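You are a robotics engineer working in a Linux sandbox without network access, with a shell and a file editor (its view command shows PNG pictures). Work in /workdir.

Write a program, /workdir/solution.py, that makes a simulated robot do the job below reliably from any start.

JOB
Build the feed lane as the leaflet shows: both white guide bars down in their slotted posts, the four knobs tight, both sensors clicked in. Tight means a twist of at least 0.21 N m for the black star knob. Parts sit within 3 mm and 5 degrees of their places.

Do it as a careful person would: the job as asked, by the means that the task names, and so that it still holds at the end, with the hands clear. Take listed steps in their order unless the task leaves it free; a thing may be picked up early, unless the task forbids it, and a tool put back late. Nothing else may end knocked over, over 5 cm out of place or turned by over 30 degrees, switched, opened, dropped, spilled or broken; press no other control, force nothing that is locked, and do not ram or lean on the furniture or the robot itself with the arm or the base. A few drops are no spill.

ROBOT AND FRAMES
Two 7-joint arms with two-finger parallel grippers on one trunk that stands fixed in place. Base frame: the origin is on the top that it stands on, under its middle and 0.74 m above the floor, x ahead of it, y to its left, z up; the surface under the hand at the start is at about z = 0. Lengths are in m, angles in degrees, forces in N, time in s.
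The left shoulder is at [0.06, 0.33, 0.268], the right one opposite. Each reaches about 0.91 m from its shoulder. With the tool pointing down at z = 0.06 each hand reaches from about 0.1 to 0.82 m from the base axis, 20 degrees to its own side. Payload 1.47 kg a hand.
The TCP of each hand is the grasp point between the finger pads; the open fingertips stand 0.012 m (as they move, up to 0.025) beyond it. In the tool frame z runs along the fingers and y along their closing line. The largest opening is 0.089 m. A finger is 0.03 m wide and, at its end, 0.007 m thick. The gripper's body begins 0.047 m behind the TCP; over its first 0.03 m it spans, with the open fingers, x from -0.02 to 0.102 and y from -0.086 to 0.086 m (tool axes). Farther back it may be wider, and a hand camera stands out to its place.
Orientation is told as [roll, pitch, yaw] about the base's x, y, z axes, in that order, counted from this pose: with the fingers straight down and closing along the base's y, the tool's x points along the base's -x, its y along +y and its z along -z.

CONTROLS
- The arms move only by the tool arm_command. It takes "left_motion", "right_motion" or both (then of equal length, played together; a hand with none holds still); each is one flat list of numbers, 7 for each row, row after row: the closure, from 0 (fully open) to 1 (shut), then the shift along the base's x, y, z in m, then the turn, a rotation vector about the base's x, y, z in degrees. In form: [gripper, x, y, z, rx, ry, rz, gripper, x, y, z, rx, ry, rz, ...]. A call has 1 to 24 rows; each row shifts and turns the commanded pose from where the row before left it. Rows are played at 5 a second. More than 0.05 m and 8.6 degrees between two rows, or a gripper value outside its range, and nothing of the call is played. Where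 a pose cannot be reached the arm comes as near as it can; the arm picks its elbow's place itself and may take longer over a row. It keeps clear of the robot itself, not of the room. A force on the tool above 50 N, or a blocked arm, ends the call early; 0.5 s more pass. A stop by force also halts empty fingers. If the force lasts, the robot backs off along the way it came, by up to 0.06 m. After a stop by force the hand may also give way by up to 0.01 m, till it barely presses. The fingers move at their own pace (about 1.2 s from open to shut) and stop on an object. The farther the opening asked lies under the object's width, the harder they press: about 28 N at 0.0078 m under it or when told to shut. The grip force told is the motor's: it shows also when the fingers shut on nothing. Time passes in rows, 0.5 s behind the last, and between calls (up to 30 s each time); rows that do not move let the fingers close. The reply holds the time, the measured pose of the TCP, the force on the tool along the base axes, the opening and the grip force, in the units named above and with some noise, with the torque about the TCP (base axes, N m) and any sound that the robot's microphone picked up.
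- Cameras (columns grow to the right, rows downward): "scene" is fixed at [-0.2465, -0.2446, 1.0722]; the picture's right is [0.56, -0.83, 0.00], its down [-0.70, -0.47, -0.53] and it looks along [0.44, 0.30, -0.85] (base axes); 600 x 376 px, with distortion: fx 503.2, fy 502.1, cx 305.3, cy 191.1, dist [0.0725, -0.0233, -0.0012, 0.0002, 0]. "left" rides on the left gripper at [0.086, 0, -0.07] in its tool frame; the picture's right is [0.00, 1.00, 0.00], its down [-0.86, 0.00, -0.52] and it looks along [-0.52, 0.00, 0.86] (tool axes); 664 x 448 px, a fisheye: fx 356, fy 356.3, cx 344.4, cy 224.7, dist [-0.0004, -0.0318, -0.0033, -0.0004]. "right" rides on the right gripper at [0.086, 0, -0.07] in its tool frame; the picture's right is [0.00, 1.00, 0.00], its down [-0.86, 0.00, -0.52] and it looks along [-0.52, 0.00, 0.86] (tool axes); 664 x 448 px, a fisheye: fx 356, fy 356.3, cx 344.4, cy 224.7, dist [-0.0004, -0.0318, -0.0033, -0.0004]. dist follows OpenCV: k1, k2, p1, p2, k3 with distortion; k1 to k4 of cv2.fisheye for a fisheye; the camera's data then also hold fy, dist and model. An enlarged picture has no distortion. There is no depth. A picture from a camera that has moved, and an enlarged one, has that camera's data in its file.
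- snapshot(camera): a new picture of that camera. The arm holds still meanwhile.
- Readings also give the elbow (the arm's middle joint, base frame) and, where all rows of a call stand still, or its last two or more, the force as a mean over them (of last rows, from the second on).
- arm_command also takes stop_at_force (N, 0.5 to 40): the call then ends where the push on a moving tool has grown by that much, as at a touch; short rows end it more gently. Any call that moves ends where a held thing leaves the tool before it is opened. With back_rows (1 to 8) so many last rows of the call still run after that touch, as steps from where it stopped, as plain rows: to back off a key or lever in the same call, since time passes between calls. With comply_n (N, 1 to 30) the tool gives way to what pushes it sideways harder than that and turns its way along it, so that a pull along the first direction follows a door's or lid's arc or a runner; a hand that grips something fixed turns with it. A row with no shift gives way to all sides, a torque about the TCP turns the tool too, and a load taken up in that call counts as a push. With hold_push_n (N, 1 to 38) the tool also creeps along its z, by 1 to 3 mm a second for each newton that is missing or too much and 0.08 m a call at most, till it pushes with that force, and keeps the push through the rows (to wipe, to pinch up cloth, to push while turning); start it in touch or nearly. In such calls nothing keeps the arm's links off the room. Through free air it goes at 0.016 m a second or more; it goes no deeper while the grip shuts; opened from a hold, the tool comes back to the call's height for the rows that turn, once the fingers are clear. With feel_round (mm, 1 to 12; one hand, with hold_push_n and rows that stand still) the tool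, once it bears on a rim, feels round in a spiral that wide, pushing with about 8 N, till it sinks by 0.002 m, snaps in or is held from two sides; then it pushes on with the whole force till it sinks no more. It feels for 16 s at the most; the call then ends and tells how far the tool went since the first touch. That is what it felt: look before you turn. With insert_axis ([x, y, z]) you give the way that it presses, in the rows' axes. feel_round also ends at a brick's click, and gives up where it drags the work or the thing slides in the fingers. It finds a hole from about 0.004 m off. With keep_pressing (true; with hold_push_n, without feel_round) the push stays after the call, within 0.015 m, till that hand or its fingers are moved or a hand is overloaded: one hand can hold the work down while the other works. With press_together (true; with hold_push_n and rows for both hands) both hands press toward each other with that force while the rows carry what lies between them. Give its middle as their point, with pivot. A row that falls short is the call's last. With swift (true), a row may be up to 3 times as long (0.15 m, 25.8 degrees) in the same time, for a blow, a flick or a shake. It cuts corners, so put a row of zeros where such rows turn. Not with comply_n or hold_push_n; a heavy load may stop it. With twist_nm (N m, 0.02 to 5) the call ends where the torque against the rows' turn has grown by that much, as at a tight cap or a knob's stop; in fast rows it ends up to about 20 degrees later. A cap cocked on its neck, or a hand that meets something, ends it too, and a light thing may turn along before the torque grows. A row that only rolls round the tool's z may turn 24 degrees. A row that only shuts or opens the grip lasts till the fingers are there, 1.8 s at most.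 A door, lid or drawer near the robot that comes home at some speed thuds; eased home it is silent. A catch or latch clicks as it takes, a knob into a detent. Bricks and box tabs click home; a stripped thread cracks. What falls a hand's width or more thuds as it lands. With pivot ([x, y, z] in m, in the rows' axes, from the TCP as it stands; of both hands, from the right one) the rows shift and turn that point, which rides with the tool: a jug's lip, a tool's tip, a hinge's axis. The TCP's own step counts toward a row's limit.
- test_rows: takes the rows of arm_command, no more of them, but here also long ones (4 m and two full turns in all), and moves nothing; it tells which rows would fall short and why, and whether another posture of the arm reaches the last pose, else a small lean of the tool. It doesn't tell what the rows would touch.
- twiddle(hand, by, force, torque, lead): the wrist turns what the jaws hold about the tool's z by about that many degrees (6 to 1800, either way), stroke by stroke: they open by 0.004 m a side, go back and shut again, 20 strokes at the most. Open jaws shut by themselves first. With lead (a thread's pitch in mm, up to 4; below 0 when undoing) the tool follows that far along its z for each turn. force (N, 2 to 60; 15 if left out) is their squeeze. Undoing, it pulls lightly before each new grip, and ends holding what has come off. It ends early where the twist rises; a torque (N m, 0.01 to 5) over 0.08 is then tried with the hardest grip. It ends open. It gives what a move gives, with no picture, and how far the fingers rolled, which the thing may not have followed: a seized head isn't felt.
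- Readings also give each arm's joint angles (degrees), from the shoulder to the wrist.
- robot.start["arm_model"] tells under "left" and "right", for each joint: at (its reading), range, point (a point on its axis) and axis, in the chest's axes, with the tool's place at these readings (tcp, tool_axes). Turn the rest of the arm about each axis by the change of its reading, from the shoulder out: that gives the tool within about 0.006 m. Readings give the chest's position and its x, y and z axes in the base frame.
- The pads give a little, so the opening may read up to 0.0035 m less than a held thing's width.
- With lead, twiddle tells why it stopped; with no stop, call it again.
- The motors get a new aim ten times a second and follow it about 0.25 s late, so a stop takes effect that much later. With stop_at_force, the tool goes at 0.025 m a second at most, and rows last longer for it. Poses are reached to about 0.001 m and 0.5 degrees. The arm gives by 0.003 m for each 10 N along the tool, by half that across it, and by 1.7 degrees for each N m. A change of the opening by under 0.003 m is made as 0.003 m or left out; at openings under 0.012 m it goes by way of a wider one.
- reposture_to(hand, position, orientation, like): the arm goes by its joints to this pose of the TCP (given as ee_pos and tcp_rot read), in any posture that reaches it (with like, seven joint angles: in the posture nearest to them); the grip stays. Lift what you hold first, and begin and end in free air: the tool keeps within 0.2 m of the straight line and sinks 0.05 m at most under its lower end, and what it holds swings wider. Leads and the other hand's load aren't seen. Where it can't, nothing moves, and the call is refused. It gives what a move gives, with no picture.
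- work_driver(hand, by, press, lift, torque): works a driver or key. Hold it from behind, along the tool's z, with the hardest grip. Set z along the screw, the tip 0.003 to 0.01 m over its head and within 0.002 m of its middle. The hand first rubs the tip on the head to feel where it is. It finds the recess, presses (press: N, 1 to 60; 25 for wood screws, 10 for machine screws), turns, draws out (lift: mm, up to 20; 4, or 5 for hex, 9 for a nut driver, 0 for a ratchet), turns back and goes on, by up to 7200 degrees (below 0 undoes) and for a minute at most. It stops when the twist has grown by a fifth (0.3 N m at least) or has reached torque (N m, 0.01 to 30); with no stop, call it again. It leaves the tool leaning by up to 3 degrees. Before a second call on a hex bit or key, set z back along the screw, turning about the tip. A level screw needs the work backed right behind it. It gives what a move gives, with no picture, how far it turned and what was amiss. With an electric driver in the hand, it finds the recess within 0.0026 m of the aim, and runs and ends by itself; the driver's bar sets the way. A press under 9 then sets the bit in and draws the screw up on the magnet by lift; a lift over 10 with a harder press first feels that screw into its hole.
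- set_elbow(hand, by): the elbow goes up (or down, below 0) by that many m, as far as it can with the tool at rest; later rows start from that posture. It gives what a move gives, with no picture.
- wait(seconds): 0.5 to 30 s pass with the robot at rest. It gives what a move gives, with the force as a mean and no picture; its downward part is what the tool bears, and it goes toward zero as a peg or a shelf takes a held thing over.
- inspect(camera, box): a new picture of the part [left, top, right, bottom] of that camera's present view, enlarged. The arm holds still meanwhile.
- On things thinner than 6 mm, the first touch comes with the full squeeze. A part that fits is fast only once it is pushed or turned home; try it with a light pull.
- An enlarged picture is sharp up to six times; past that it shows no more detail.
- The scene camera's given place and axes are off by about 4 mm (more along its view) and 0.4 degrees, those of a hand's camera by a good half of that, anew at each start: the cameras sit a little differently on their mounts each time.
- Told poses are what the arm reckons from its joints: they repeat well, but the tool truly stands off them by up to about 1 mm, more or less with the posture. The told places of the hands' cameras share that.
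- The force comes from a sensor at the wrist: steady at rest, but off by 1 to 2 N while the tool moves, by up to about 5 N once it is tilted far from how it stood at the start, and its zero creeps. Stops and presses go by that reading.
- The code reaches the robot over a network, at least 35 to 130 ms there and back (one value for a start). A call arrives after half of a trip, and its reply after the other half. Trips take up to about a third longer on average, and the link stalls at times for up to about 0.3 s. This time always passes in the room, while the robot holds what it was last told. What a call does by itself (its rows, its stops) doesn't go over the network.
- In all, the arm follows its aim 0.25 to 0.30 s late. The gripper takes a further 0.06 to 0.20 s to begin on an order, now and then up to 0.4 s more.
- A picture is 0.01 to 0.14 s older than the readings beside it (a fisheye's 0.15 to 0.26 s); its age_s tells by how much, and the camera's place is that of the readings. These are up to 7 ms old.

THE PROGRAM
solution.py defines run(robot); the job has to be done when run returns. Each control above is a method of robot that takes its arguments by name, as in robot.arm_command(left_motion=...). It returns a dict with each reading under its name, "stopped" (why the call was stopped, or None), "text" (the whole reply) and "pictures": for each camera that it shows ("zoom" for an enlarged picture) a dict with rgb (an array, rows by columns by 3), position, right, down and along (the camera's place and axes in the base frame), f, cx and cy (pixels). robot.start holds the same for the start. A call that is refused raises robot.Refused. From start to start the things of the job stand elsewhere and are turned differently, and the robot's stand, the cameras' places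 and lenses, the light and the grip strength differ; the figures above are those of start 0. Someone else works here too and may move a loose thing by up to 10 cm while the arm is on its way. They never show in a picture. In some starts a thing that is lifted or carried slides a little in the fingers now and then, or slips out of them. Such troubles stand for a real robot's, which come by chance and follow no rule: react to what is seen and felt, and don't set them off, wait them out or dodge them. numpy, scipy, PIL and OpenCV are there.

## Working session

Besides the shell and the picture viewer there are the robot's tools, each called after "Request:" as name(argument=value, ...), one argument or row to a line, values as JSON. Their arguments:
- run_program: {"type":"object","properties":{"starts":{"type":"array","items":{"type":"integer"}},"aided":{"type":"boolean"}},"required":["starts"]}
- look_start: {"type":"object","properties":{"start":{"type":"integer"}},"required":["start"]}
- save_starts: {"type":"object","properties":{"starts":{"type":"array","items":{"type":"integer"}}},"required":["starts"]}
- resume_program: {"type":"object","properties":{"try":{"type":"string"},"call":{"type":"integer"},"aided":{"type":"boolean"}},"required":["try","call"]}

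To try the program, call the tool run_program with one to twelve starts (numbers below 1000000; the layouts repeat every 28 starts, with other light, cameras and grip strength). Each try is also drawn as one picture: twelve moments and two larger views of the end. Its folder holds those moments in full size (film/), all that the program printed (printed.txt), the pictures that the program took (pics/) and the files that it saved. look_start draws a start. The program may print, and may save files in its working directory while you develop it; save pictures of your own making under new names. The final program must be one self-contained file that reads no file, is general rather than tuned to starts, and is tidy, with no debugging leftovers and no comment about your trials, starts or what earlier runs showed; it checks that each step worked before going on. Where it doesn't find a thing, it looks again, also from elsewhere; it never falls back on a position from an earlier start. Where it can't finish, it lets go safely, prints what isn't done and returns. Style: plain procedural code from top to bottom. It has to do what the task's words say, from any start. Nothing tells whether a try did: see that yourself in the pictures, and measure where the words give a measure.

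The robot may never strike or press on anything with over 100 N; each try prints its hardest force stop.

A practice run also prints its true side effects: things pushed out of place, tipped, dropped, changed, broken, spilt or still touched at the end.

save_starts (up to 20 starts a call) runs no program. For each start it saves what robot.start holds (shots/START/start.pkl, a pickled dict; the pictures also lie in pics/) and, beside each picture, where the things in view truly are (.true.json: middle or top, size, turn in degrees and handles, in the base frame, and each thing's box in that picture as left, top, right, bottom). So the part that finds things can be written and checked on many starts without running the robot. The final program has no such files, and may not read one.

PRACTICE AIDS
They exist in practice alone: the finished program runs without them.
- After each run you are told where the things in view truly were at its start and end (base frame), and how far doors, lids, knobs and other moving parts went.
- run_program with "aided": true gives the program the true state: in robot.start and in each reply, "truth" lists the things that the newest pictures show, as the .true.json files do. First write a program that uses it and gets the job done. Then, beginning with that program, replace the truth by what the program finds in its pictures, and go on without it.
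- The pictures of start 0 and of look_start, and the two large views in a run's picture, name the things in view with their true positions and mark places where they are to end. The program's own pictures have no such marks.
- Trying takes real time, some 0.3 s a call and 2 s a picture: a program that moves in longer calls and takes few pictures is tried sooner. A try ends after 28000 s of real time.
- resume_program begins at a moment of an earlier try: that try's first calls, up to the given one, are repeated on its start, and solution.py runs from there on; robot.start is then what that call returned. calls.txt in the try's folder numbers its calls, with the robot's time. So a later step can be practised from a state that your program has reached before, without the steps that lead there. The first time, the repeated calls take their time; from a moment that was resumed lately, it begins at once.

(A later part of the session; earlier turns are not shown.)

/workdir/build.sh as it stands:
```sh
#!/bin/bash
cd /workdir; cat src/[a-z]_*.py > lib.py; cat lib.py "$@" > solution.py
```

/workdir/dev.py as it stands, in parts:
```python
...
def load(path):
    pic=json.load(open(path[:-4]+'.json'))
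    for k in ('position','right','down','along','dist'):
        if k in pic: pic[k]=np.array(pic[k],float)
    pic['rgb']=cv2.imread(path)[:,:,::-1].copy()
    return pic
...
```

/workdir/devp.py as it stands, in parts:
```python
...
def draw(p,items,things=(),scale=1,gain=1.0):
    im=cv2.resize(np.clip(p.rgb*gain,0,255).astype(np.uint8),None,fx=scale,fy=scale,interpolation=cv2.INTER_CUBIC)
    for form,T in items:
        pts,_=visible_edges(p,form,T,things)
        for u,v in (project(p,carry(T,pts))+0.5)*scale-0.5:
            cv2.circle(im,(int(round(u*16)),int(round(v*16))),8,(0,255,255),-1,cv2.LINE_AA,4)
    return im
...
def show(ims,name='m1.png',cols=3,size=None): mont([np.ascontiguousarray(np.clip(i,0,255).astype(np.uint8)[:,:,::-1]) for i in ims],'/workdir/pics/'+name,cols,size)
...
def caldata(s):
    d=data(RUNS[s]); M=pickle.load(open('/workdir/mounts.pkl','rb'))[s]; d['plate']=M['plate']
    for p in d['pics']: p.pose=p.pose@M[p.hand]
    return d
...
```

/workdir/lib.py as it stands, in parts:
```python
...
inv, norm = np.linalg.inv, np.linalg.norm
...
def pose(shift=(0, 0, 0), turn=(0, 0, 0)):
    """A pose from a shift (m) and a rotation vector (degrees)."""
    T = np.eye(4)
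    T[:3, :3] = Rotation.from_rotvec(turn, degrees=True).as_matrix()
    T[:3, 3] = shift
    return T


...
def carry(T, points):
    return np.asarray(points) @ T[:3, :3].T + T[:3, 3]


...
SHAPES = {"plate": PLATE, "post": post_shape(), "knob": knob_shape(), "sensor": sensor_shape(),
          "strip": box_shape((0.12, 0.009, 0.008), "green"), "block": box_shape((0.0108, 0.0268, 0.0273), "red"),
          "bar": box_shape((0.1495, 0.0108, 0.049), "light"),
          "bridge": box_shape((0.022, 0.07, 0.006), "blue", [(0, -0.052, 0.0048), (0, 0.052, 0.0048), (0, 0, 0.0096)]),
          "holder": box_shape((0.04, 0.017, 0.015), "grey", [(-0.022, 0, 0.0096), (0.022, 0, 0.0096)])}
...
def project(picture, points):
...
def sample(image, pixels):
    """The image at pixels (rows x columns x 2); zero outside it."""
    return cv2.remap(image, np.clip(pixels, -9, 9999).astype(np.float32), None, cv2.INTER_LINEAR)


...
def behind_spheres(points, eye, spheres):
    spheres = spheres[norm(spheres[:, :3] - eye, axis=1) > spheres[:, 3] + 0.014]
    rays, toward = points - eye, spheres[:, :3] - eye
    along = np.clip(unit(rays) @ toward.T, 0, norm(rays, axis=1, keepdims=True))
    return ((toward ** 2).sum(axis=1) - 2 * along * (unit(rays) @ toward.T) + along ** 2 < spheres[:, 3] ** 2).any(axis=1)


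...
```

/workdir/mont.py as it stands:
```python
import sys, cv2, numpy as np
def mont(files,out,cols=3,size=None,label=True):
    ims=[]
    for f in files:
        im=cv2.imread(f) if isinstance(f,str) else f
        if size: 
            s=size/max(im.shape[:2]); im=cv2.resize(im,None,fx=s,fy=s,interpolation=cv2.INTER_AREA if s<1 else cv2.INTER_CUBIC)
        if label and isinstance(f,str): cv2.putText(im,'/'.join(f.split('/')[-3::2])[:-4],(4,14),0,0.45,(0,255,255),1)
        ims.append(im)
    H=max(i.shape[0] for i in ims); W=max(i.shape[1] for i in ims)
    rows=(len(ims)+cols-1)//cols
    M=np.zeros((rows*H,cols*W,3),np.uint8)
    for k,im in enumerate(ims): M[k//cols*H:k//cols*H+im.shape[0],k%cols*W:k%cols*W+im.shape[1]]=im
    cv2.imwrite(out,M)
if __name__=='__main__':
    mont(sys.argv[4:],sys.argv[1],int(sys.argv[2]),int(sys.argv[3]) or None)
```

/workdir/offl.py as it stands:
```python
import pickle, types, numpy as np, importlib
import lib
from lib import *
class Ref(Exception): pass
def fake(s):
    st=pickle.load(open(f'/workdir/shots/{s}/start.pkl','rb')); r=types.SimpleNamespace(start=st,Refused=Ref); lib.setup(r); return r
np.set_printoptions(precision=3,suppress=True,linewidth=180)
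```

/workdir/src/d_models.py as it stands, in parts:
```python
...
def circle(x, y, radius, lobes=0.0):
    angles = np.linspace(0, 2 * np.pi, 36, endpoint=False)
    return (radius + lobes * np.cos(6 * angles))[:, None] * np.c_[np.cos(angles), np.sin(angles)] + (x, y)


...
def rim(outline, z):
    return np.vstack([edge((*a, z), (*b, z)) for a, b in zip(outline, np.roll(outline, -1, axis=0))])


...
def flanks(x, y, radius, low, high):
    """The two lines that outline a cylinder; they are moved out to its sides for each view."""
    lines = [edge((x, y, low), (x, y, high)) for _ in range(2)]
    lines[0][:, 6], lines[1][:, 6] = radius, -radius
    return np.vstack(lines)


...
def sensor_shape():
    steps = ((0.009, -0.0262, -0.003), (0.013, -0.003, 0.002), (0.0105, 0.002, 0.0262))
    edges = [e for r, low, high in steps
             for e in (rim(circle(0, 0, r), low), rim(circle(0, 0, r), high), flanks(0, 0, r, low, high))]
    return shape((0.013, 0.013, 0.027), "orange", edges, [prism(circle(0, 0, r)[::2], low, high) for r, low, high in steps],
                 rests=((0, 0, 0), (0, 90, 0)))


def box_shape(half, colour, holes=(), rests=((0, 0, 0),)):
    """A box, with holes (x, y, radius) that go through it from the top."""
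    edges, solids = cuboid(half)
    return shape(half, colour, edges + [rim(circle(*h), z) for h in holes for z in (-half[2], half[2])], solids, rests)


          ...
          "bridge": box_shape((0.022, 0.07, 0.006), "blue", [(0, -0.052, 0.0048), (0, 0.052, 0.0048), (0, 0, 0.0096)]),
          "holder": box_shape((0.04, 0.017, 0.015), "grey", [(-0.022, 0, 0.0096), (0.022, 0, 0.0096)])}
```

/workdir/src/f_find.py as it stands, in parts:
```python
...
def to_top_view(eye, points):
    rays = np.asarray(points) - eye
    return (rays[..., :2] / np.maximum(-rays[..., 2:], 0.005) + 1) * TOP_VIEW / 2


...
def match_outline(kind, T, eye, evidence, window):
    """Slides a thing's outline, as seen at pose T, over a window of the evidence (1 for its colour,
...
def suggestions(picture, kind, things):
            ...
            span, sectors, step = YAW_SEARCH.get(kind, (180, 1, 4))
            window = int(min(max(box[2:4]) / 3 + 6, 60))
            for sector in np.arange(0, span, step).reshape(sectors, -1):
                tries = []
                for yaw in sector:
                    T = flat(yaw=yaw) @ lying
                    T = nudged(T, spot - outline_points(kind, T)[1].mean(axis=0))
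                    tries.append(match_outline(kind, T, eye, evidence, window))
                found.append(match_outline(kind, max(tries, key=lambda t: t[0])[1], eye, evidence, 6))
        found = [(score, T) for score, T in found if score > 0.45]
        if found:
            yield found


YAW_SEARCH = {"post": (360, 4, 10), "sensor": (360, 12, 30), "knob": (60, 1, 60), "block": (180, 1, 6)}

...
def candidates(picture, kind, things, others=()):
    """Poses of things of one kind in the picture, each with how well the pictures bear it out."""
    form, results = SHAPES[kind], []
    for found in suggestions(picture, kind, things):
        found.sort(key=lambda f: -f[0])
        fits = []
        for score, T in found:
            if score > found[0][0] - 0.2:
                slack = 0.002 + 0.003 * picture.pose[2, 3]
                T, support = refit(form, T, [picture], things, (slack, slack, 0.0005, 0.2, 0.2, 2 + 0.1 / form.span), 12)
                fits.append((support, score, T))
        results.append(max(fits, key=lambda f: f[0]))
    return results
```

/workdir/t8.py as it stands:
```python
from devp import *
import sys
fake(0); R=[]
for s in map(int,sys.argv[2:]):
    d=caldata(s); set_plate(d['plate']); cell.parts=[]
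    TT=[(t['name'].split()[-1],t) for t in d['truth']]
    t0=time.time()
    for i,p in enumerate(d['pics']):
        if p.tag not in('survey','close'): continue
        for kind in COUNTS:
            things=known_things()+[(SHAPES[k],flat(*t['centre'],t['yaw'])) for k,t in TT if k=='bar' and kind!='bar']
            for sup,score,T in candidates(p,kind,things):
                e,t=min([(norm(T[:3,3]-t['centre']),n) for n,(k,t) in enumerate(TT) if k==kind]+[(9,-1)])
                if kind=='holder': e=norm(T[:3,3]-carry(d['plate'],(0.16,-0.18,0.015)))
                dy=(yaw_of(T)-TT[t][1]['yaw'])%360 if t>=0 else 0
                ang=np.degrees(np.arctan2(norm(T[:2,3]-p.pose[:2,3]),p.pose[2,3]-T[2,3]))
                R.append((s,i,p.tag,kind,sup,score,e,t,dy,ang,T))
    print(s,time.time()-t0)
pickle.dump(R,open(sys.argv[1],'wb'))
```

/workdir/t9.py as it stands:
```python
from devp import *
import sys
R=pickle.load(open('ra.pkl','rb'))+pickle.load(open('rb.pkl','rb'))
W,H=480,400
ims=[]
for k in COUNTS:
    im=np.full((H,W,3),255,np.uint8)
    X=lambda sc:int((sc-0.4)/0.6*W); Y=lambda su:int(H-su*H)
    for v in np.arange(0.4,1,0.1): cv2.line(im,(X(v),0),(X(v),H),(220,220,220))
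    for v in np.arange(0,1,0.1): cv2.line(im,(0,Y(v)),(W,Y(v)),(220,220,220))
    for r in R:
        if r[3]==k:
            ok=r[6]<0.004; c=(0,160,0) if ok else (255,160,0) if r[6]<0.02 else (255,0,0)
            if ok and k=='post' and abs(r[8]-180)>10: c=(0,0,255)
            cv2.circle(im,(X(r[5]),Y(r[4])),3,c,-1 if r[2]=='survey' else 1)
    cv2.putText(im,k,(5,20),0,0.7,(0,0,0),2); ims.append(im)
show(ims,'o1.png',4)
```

View /workdir/pics/o1.png

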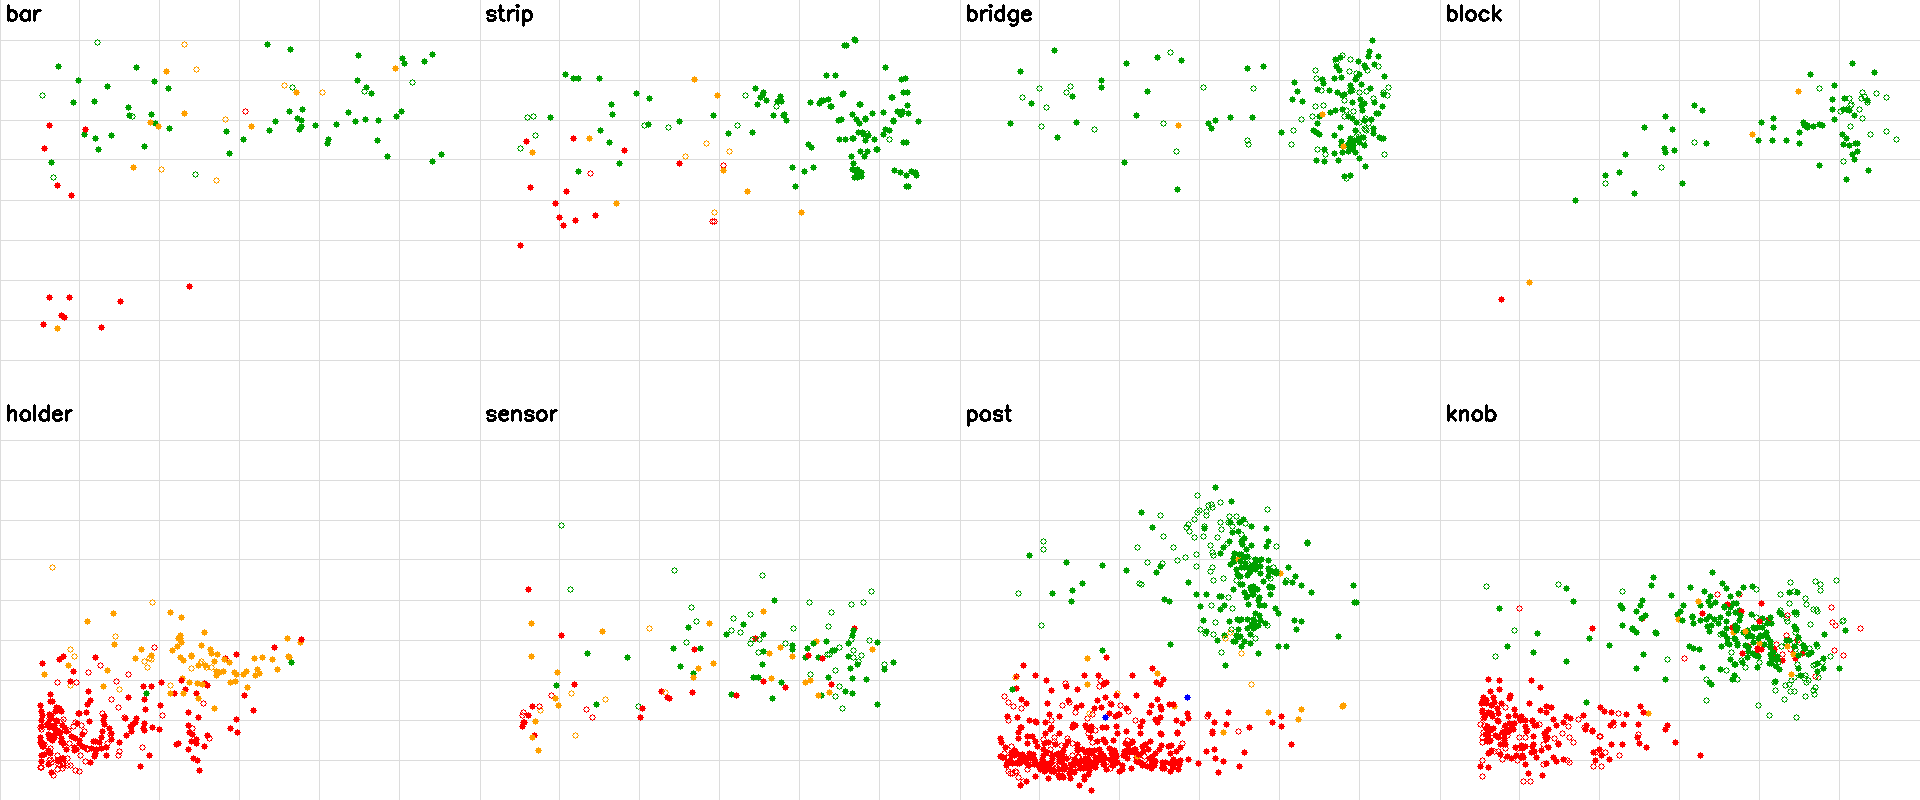

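```bash
cd /workdir && cat > t10.py <<'EOF'
from devp import *
fake(0)
R=pickle.load(open('ra.pkl','rb'))+pickle.load(open('rb.pkl','rb'))
ims=[]
def crop(p,T,form,half=26,sc=5,dr=True):
    u,v=project(p,T[:3,3]).astype(int)
    im=draw(p,[(form,T)] if dr else [],scale=sc,gain=1.3); im=np.pad(im,((400,400),(400,400),(0,0)))
    return im[400+(v-half)*sc:400+(v+half)*sc,400+(u-half)*sc:400+(u+half)*sc].copy()
D={}
for r in R:
    if r[3]=='sensor' and r[6]>0.004 and r[5]>0.6:
        if r[0] not in D: D={r[0]:caldata(r[0])}
        d=D[r[0]]; p=d['pics'][r[1]]
        im=crop(p,r[10],SHAPES['sensor'])
        cv2.putText(im,f"{r[0]}/{r[1]} {r[4]:.2f} {r[5]:.2f} {r[6]*1000:.0f}",(2,16),0,0.55,(255,255,255),1); ims.append(im)
print(len(ims)); show(ims[:35],'m1.png',7)
EOF
python3 t10.py
```

```text
32
```

View /workdir/pics/m1.png

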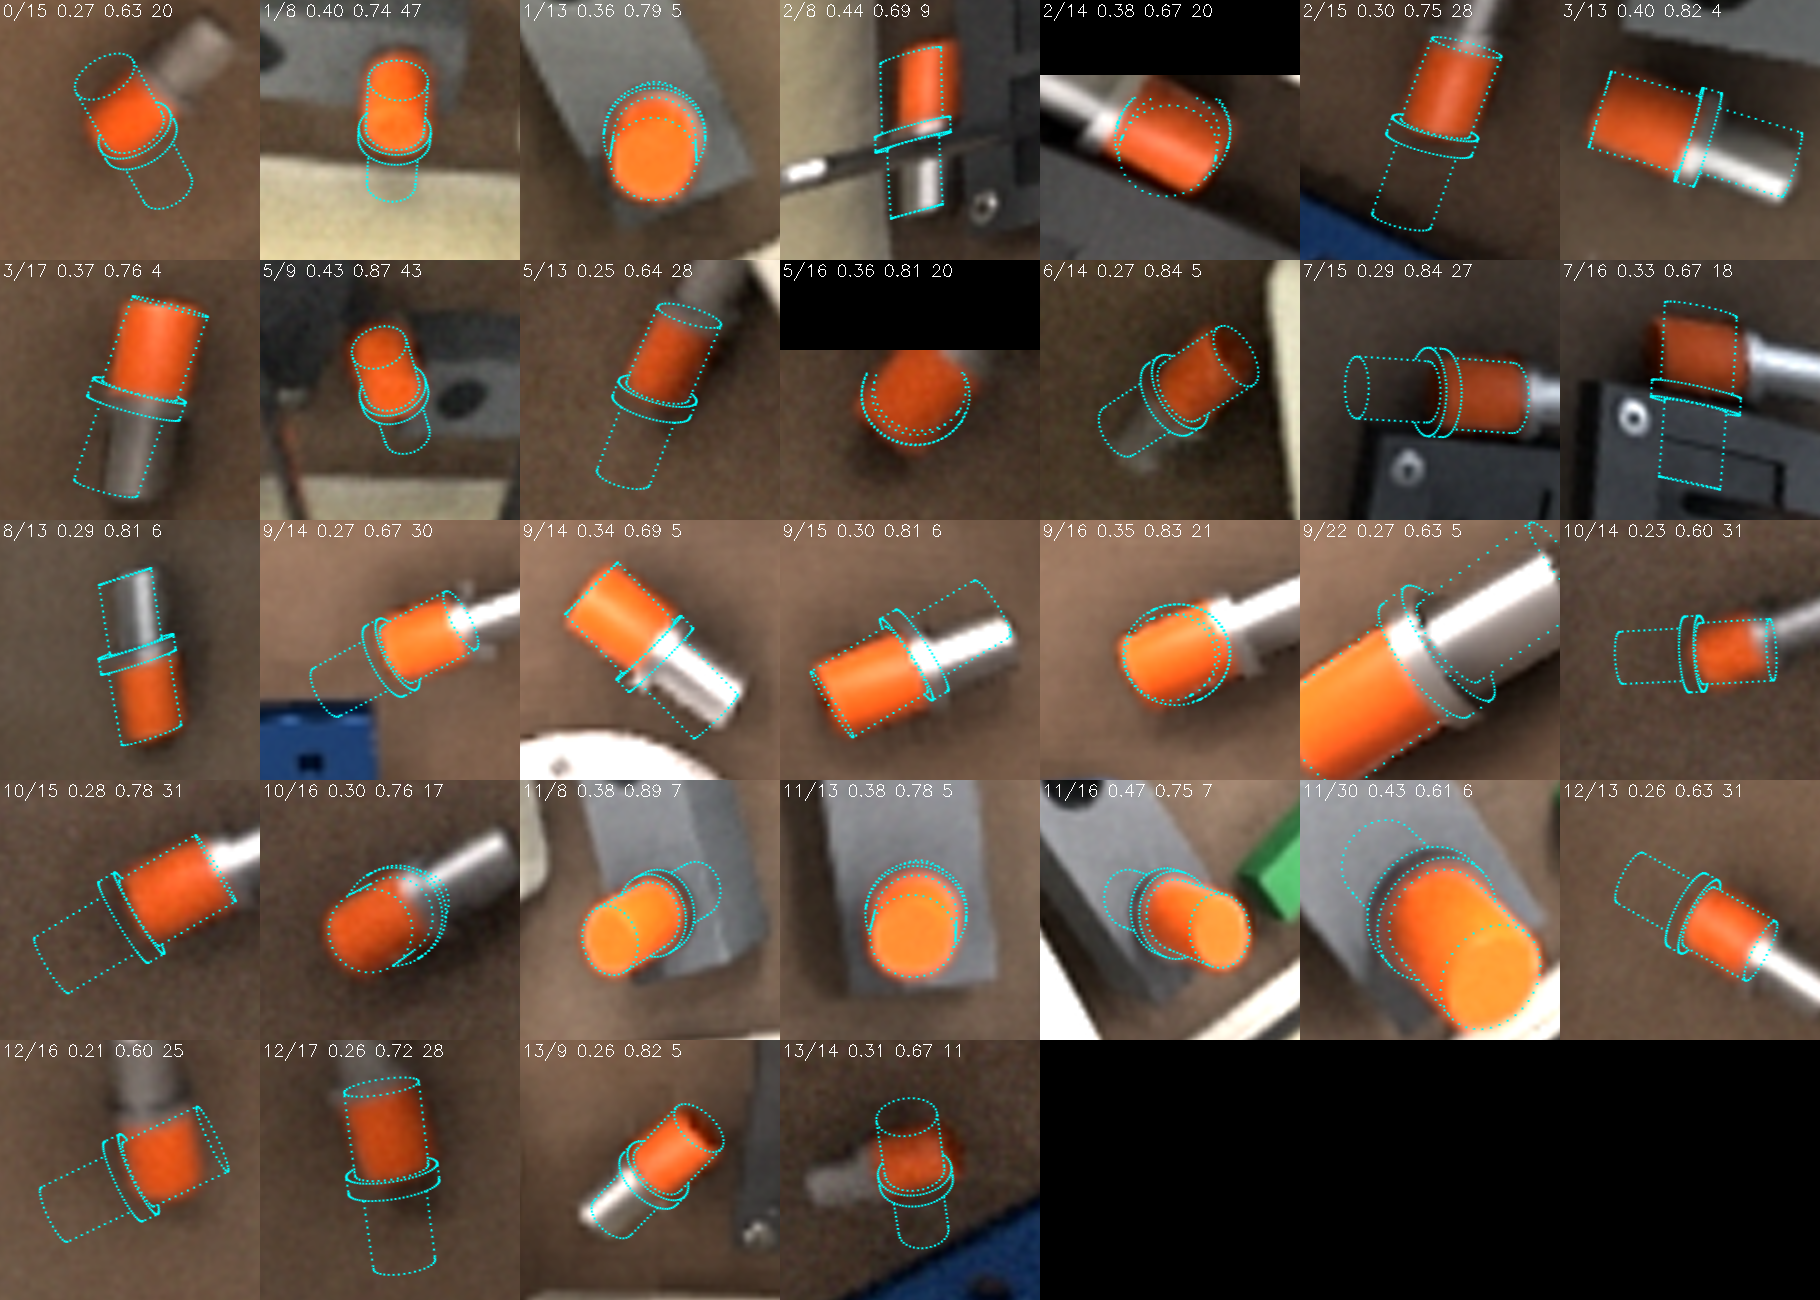

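```bash
cd /workdir && cat > t11.py <<'EOF'
from devp import *
fake(0)
ims=[]
for s in range(14):
    d=caldata(s); c=carry(d['plate'],(0.161,-0.182,0.03))
    best=None
    for p in d['pics']:
        if p.fisheye is None: continue
        uv=project(p,c)
        if not(60<uv[0]<600 and 50<uv[1]<260): continue
        if behind_spheres(c[None],p.pose[:3,3],p.spheres)[0]: continue
        k=norm(c-p.pose[:3,3])+norm((c-p.pose[:3,3])[:2])
        if best is None or k<best[0]: best=(k,p)
    p=best[1]
    g=np.linspace(0.075,-0.075,375); X,Y=np.meshgrid(g,g,indexing='ij')
    im=sample(p.rgb,project(p,c+np.dstack([X,Y,0*X])))*1.4
    im=np.clip(im,0,255).astype(np.uint8).copy()
    for k in range(-7,8):
        cv2.line(im,(187+25*k,0),(187+25*k,6),(0,255,255)); cv2.line(im,(0,187+25*k),(6,187+25*k),(0,255,255))
    cv2.drawMarker(im,(187,187),(0,255,255),0,8); cv2.putText(im,str(s),(10,30),0,0.7,(255,255,255),1)
    ims.append(im)
show(ims,'m1.png',5)
EOF
python3 t11.py
```

```text
(no output)
```

View /workdir/pics/m1.png

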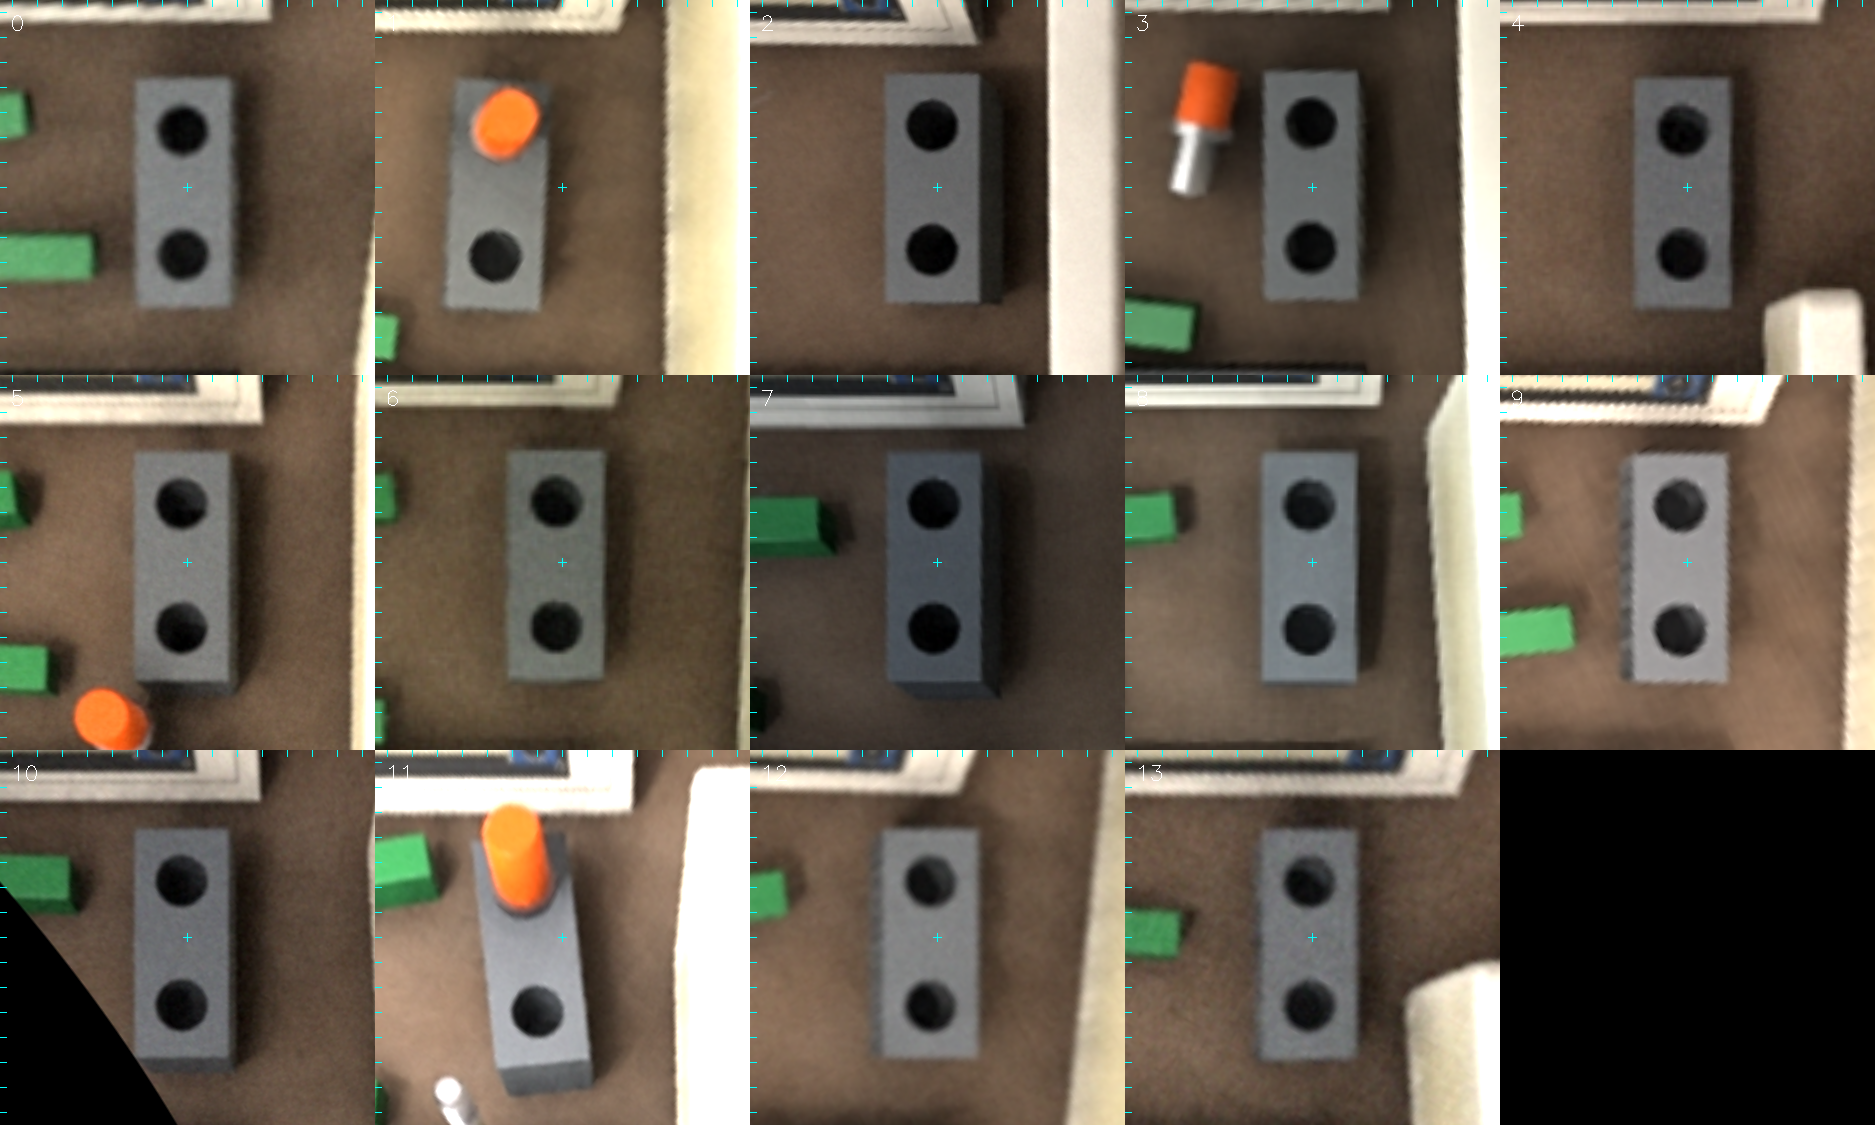

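```bash
cd /workdir && python3 - <<'EOF'
import re
s=open('src/d_models.py').read()
s=s.replace('''"holder": box_shape((0.04, 0.017, 0.015), "grey", [(-0.022, 0, 0.0096), (0.022, 0, 0.0096)])}''','''"holder": box_shape((0.046, 0.019, 0.0145), "grey", [(-0.025, 0, 0.01), (0.025, 0, 0.01)])}''')
s=s.replace('''    edges = [e for r, low, high in steps
             for e in (rim(circle(0, 0, r), low), rim(circle(0, 0, r), high), flanks(0, 0, r, low, high))]
''','''    edges = [e for r, low, high in steps[1:]        # the stem mirrors its surroundings and shows no true edges
             for e in (rim(circle(0, 0, r), low), rim(circle(0, 0, r), high), flanks(0, 0, r, low, high))]
''')
open('src/d_models.py','w').write(s)
s=open('src/f_find.py').read()
s=s.replace('''                found.append(match_outline(kind, max(tries, key=lambda t: t[0])[1], eye, evidence, 6))
''','''                score, T = match_outline(kind, max(tries, key=lambda t: t[0])[1], eye, evidence, 6)
                if kind == "sensor":
                    stem = to_top_view(eye, carry(T, STEM))[None]
                    score += 0.3 * sample(np.where(colours["grey"] | colours["light"], free, -0.5 * free), stem).mean()
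                found.append((score, T))
''')
s=s.replace('''YAW_SEARCH = {''','''STEM = np.array([(0, y, z) for y in np.linspace(-0.006, 0.006, 5) for z in np.linspace(-0.025, -0.006, 8)])
YAW_SEARCH = {''')
s=s.replace('''"sensor": (360, 12, 30)''','''"sensor": (360, 24, 15)''')
s=s.replace('''        results.append(max(fits, key=lambda f: f[0]))''','''        results.append(max(fits, key=lambda f: f[0] + f[1]))''')
open('src/f_find.py','w').write(s)
EOF
./build.sh; sed -i "s/for kind in COUNTS:/for kind in os.environ.get('KINDS',' '.join(COUNTS)).split():/; s/(0.16,-0.18,0.015)/(0.16,-0.18,0.0145)/" t8.py
export OMP_NUM_THREADS=1; KINDS="holder sensor" python3 t8.py rc.pkl 0 1 2 3 4 5 6 >/dev/null & KINDS="holder sensor" python3 t8.py rd.pkl 7 8 9 10 11 12 13 > /dev/null; wait
sed -i "s/ra.pkl/rc.pkl/; s/rb.pkl/rd.pkl/" t10.py t9.py; python3 t10.py; python3 t9.py; python3 -c "
import cv2; im=cv2.imread('/workdir/pics/o1.png'); cv2.imwrite('/workdir/pics/o1.png',im[400:,:960])"
```

```text
39
```

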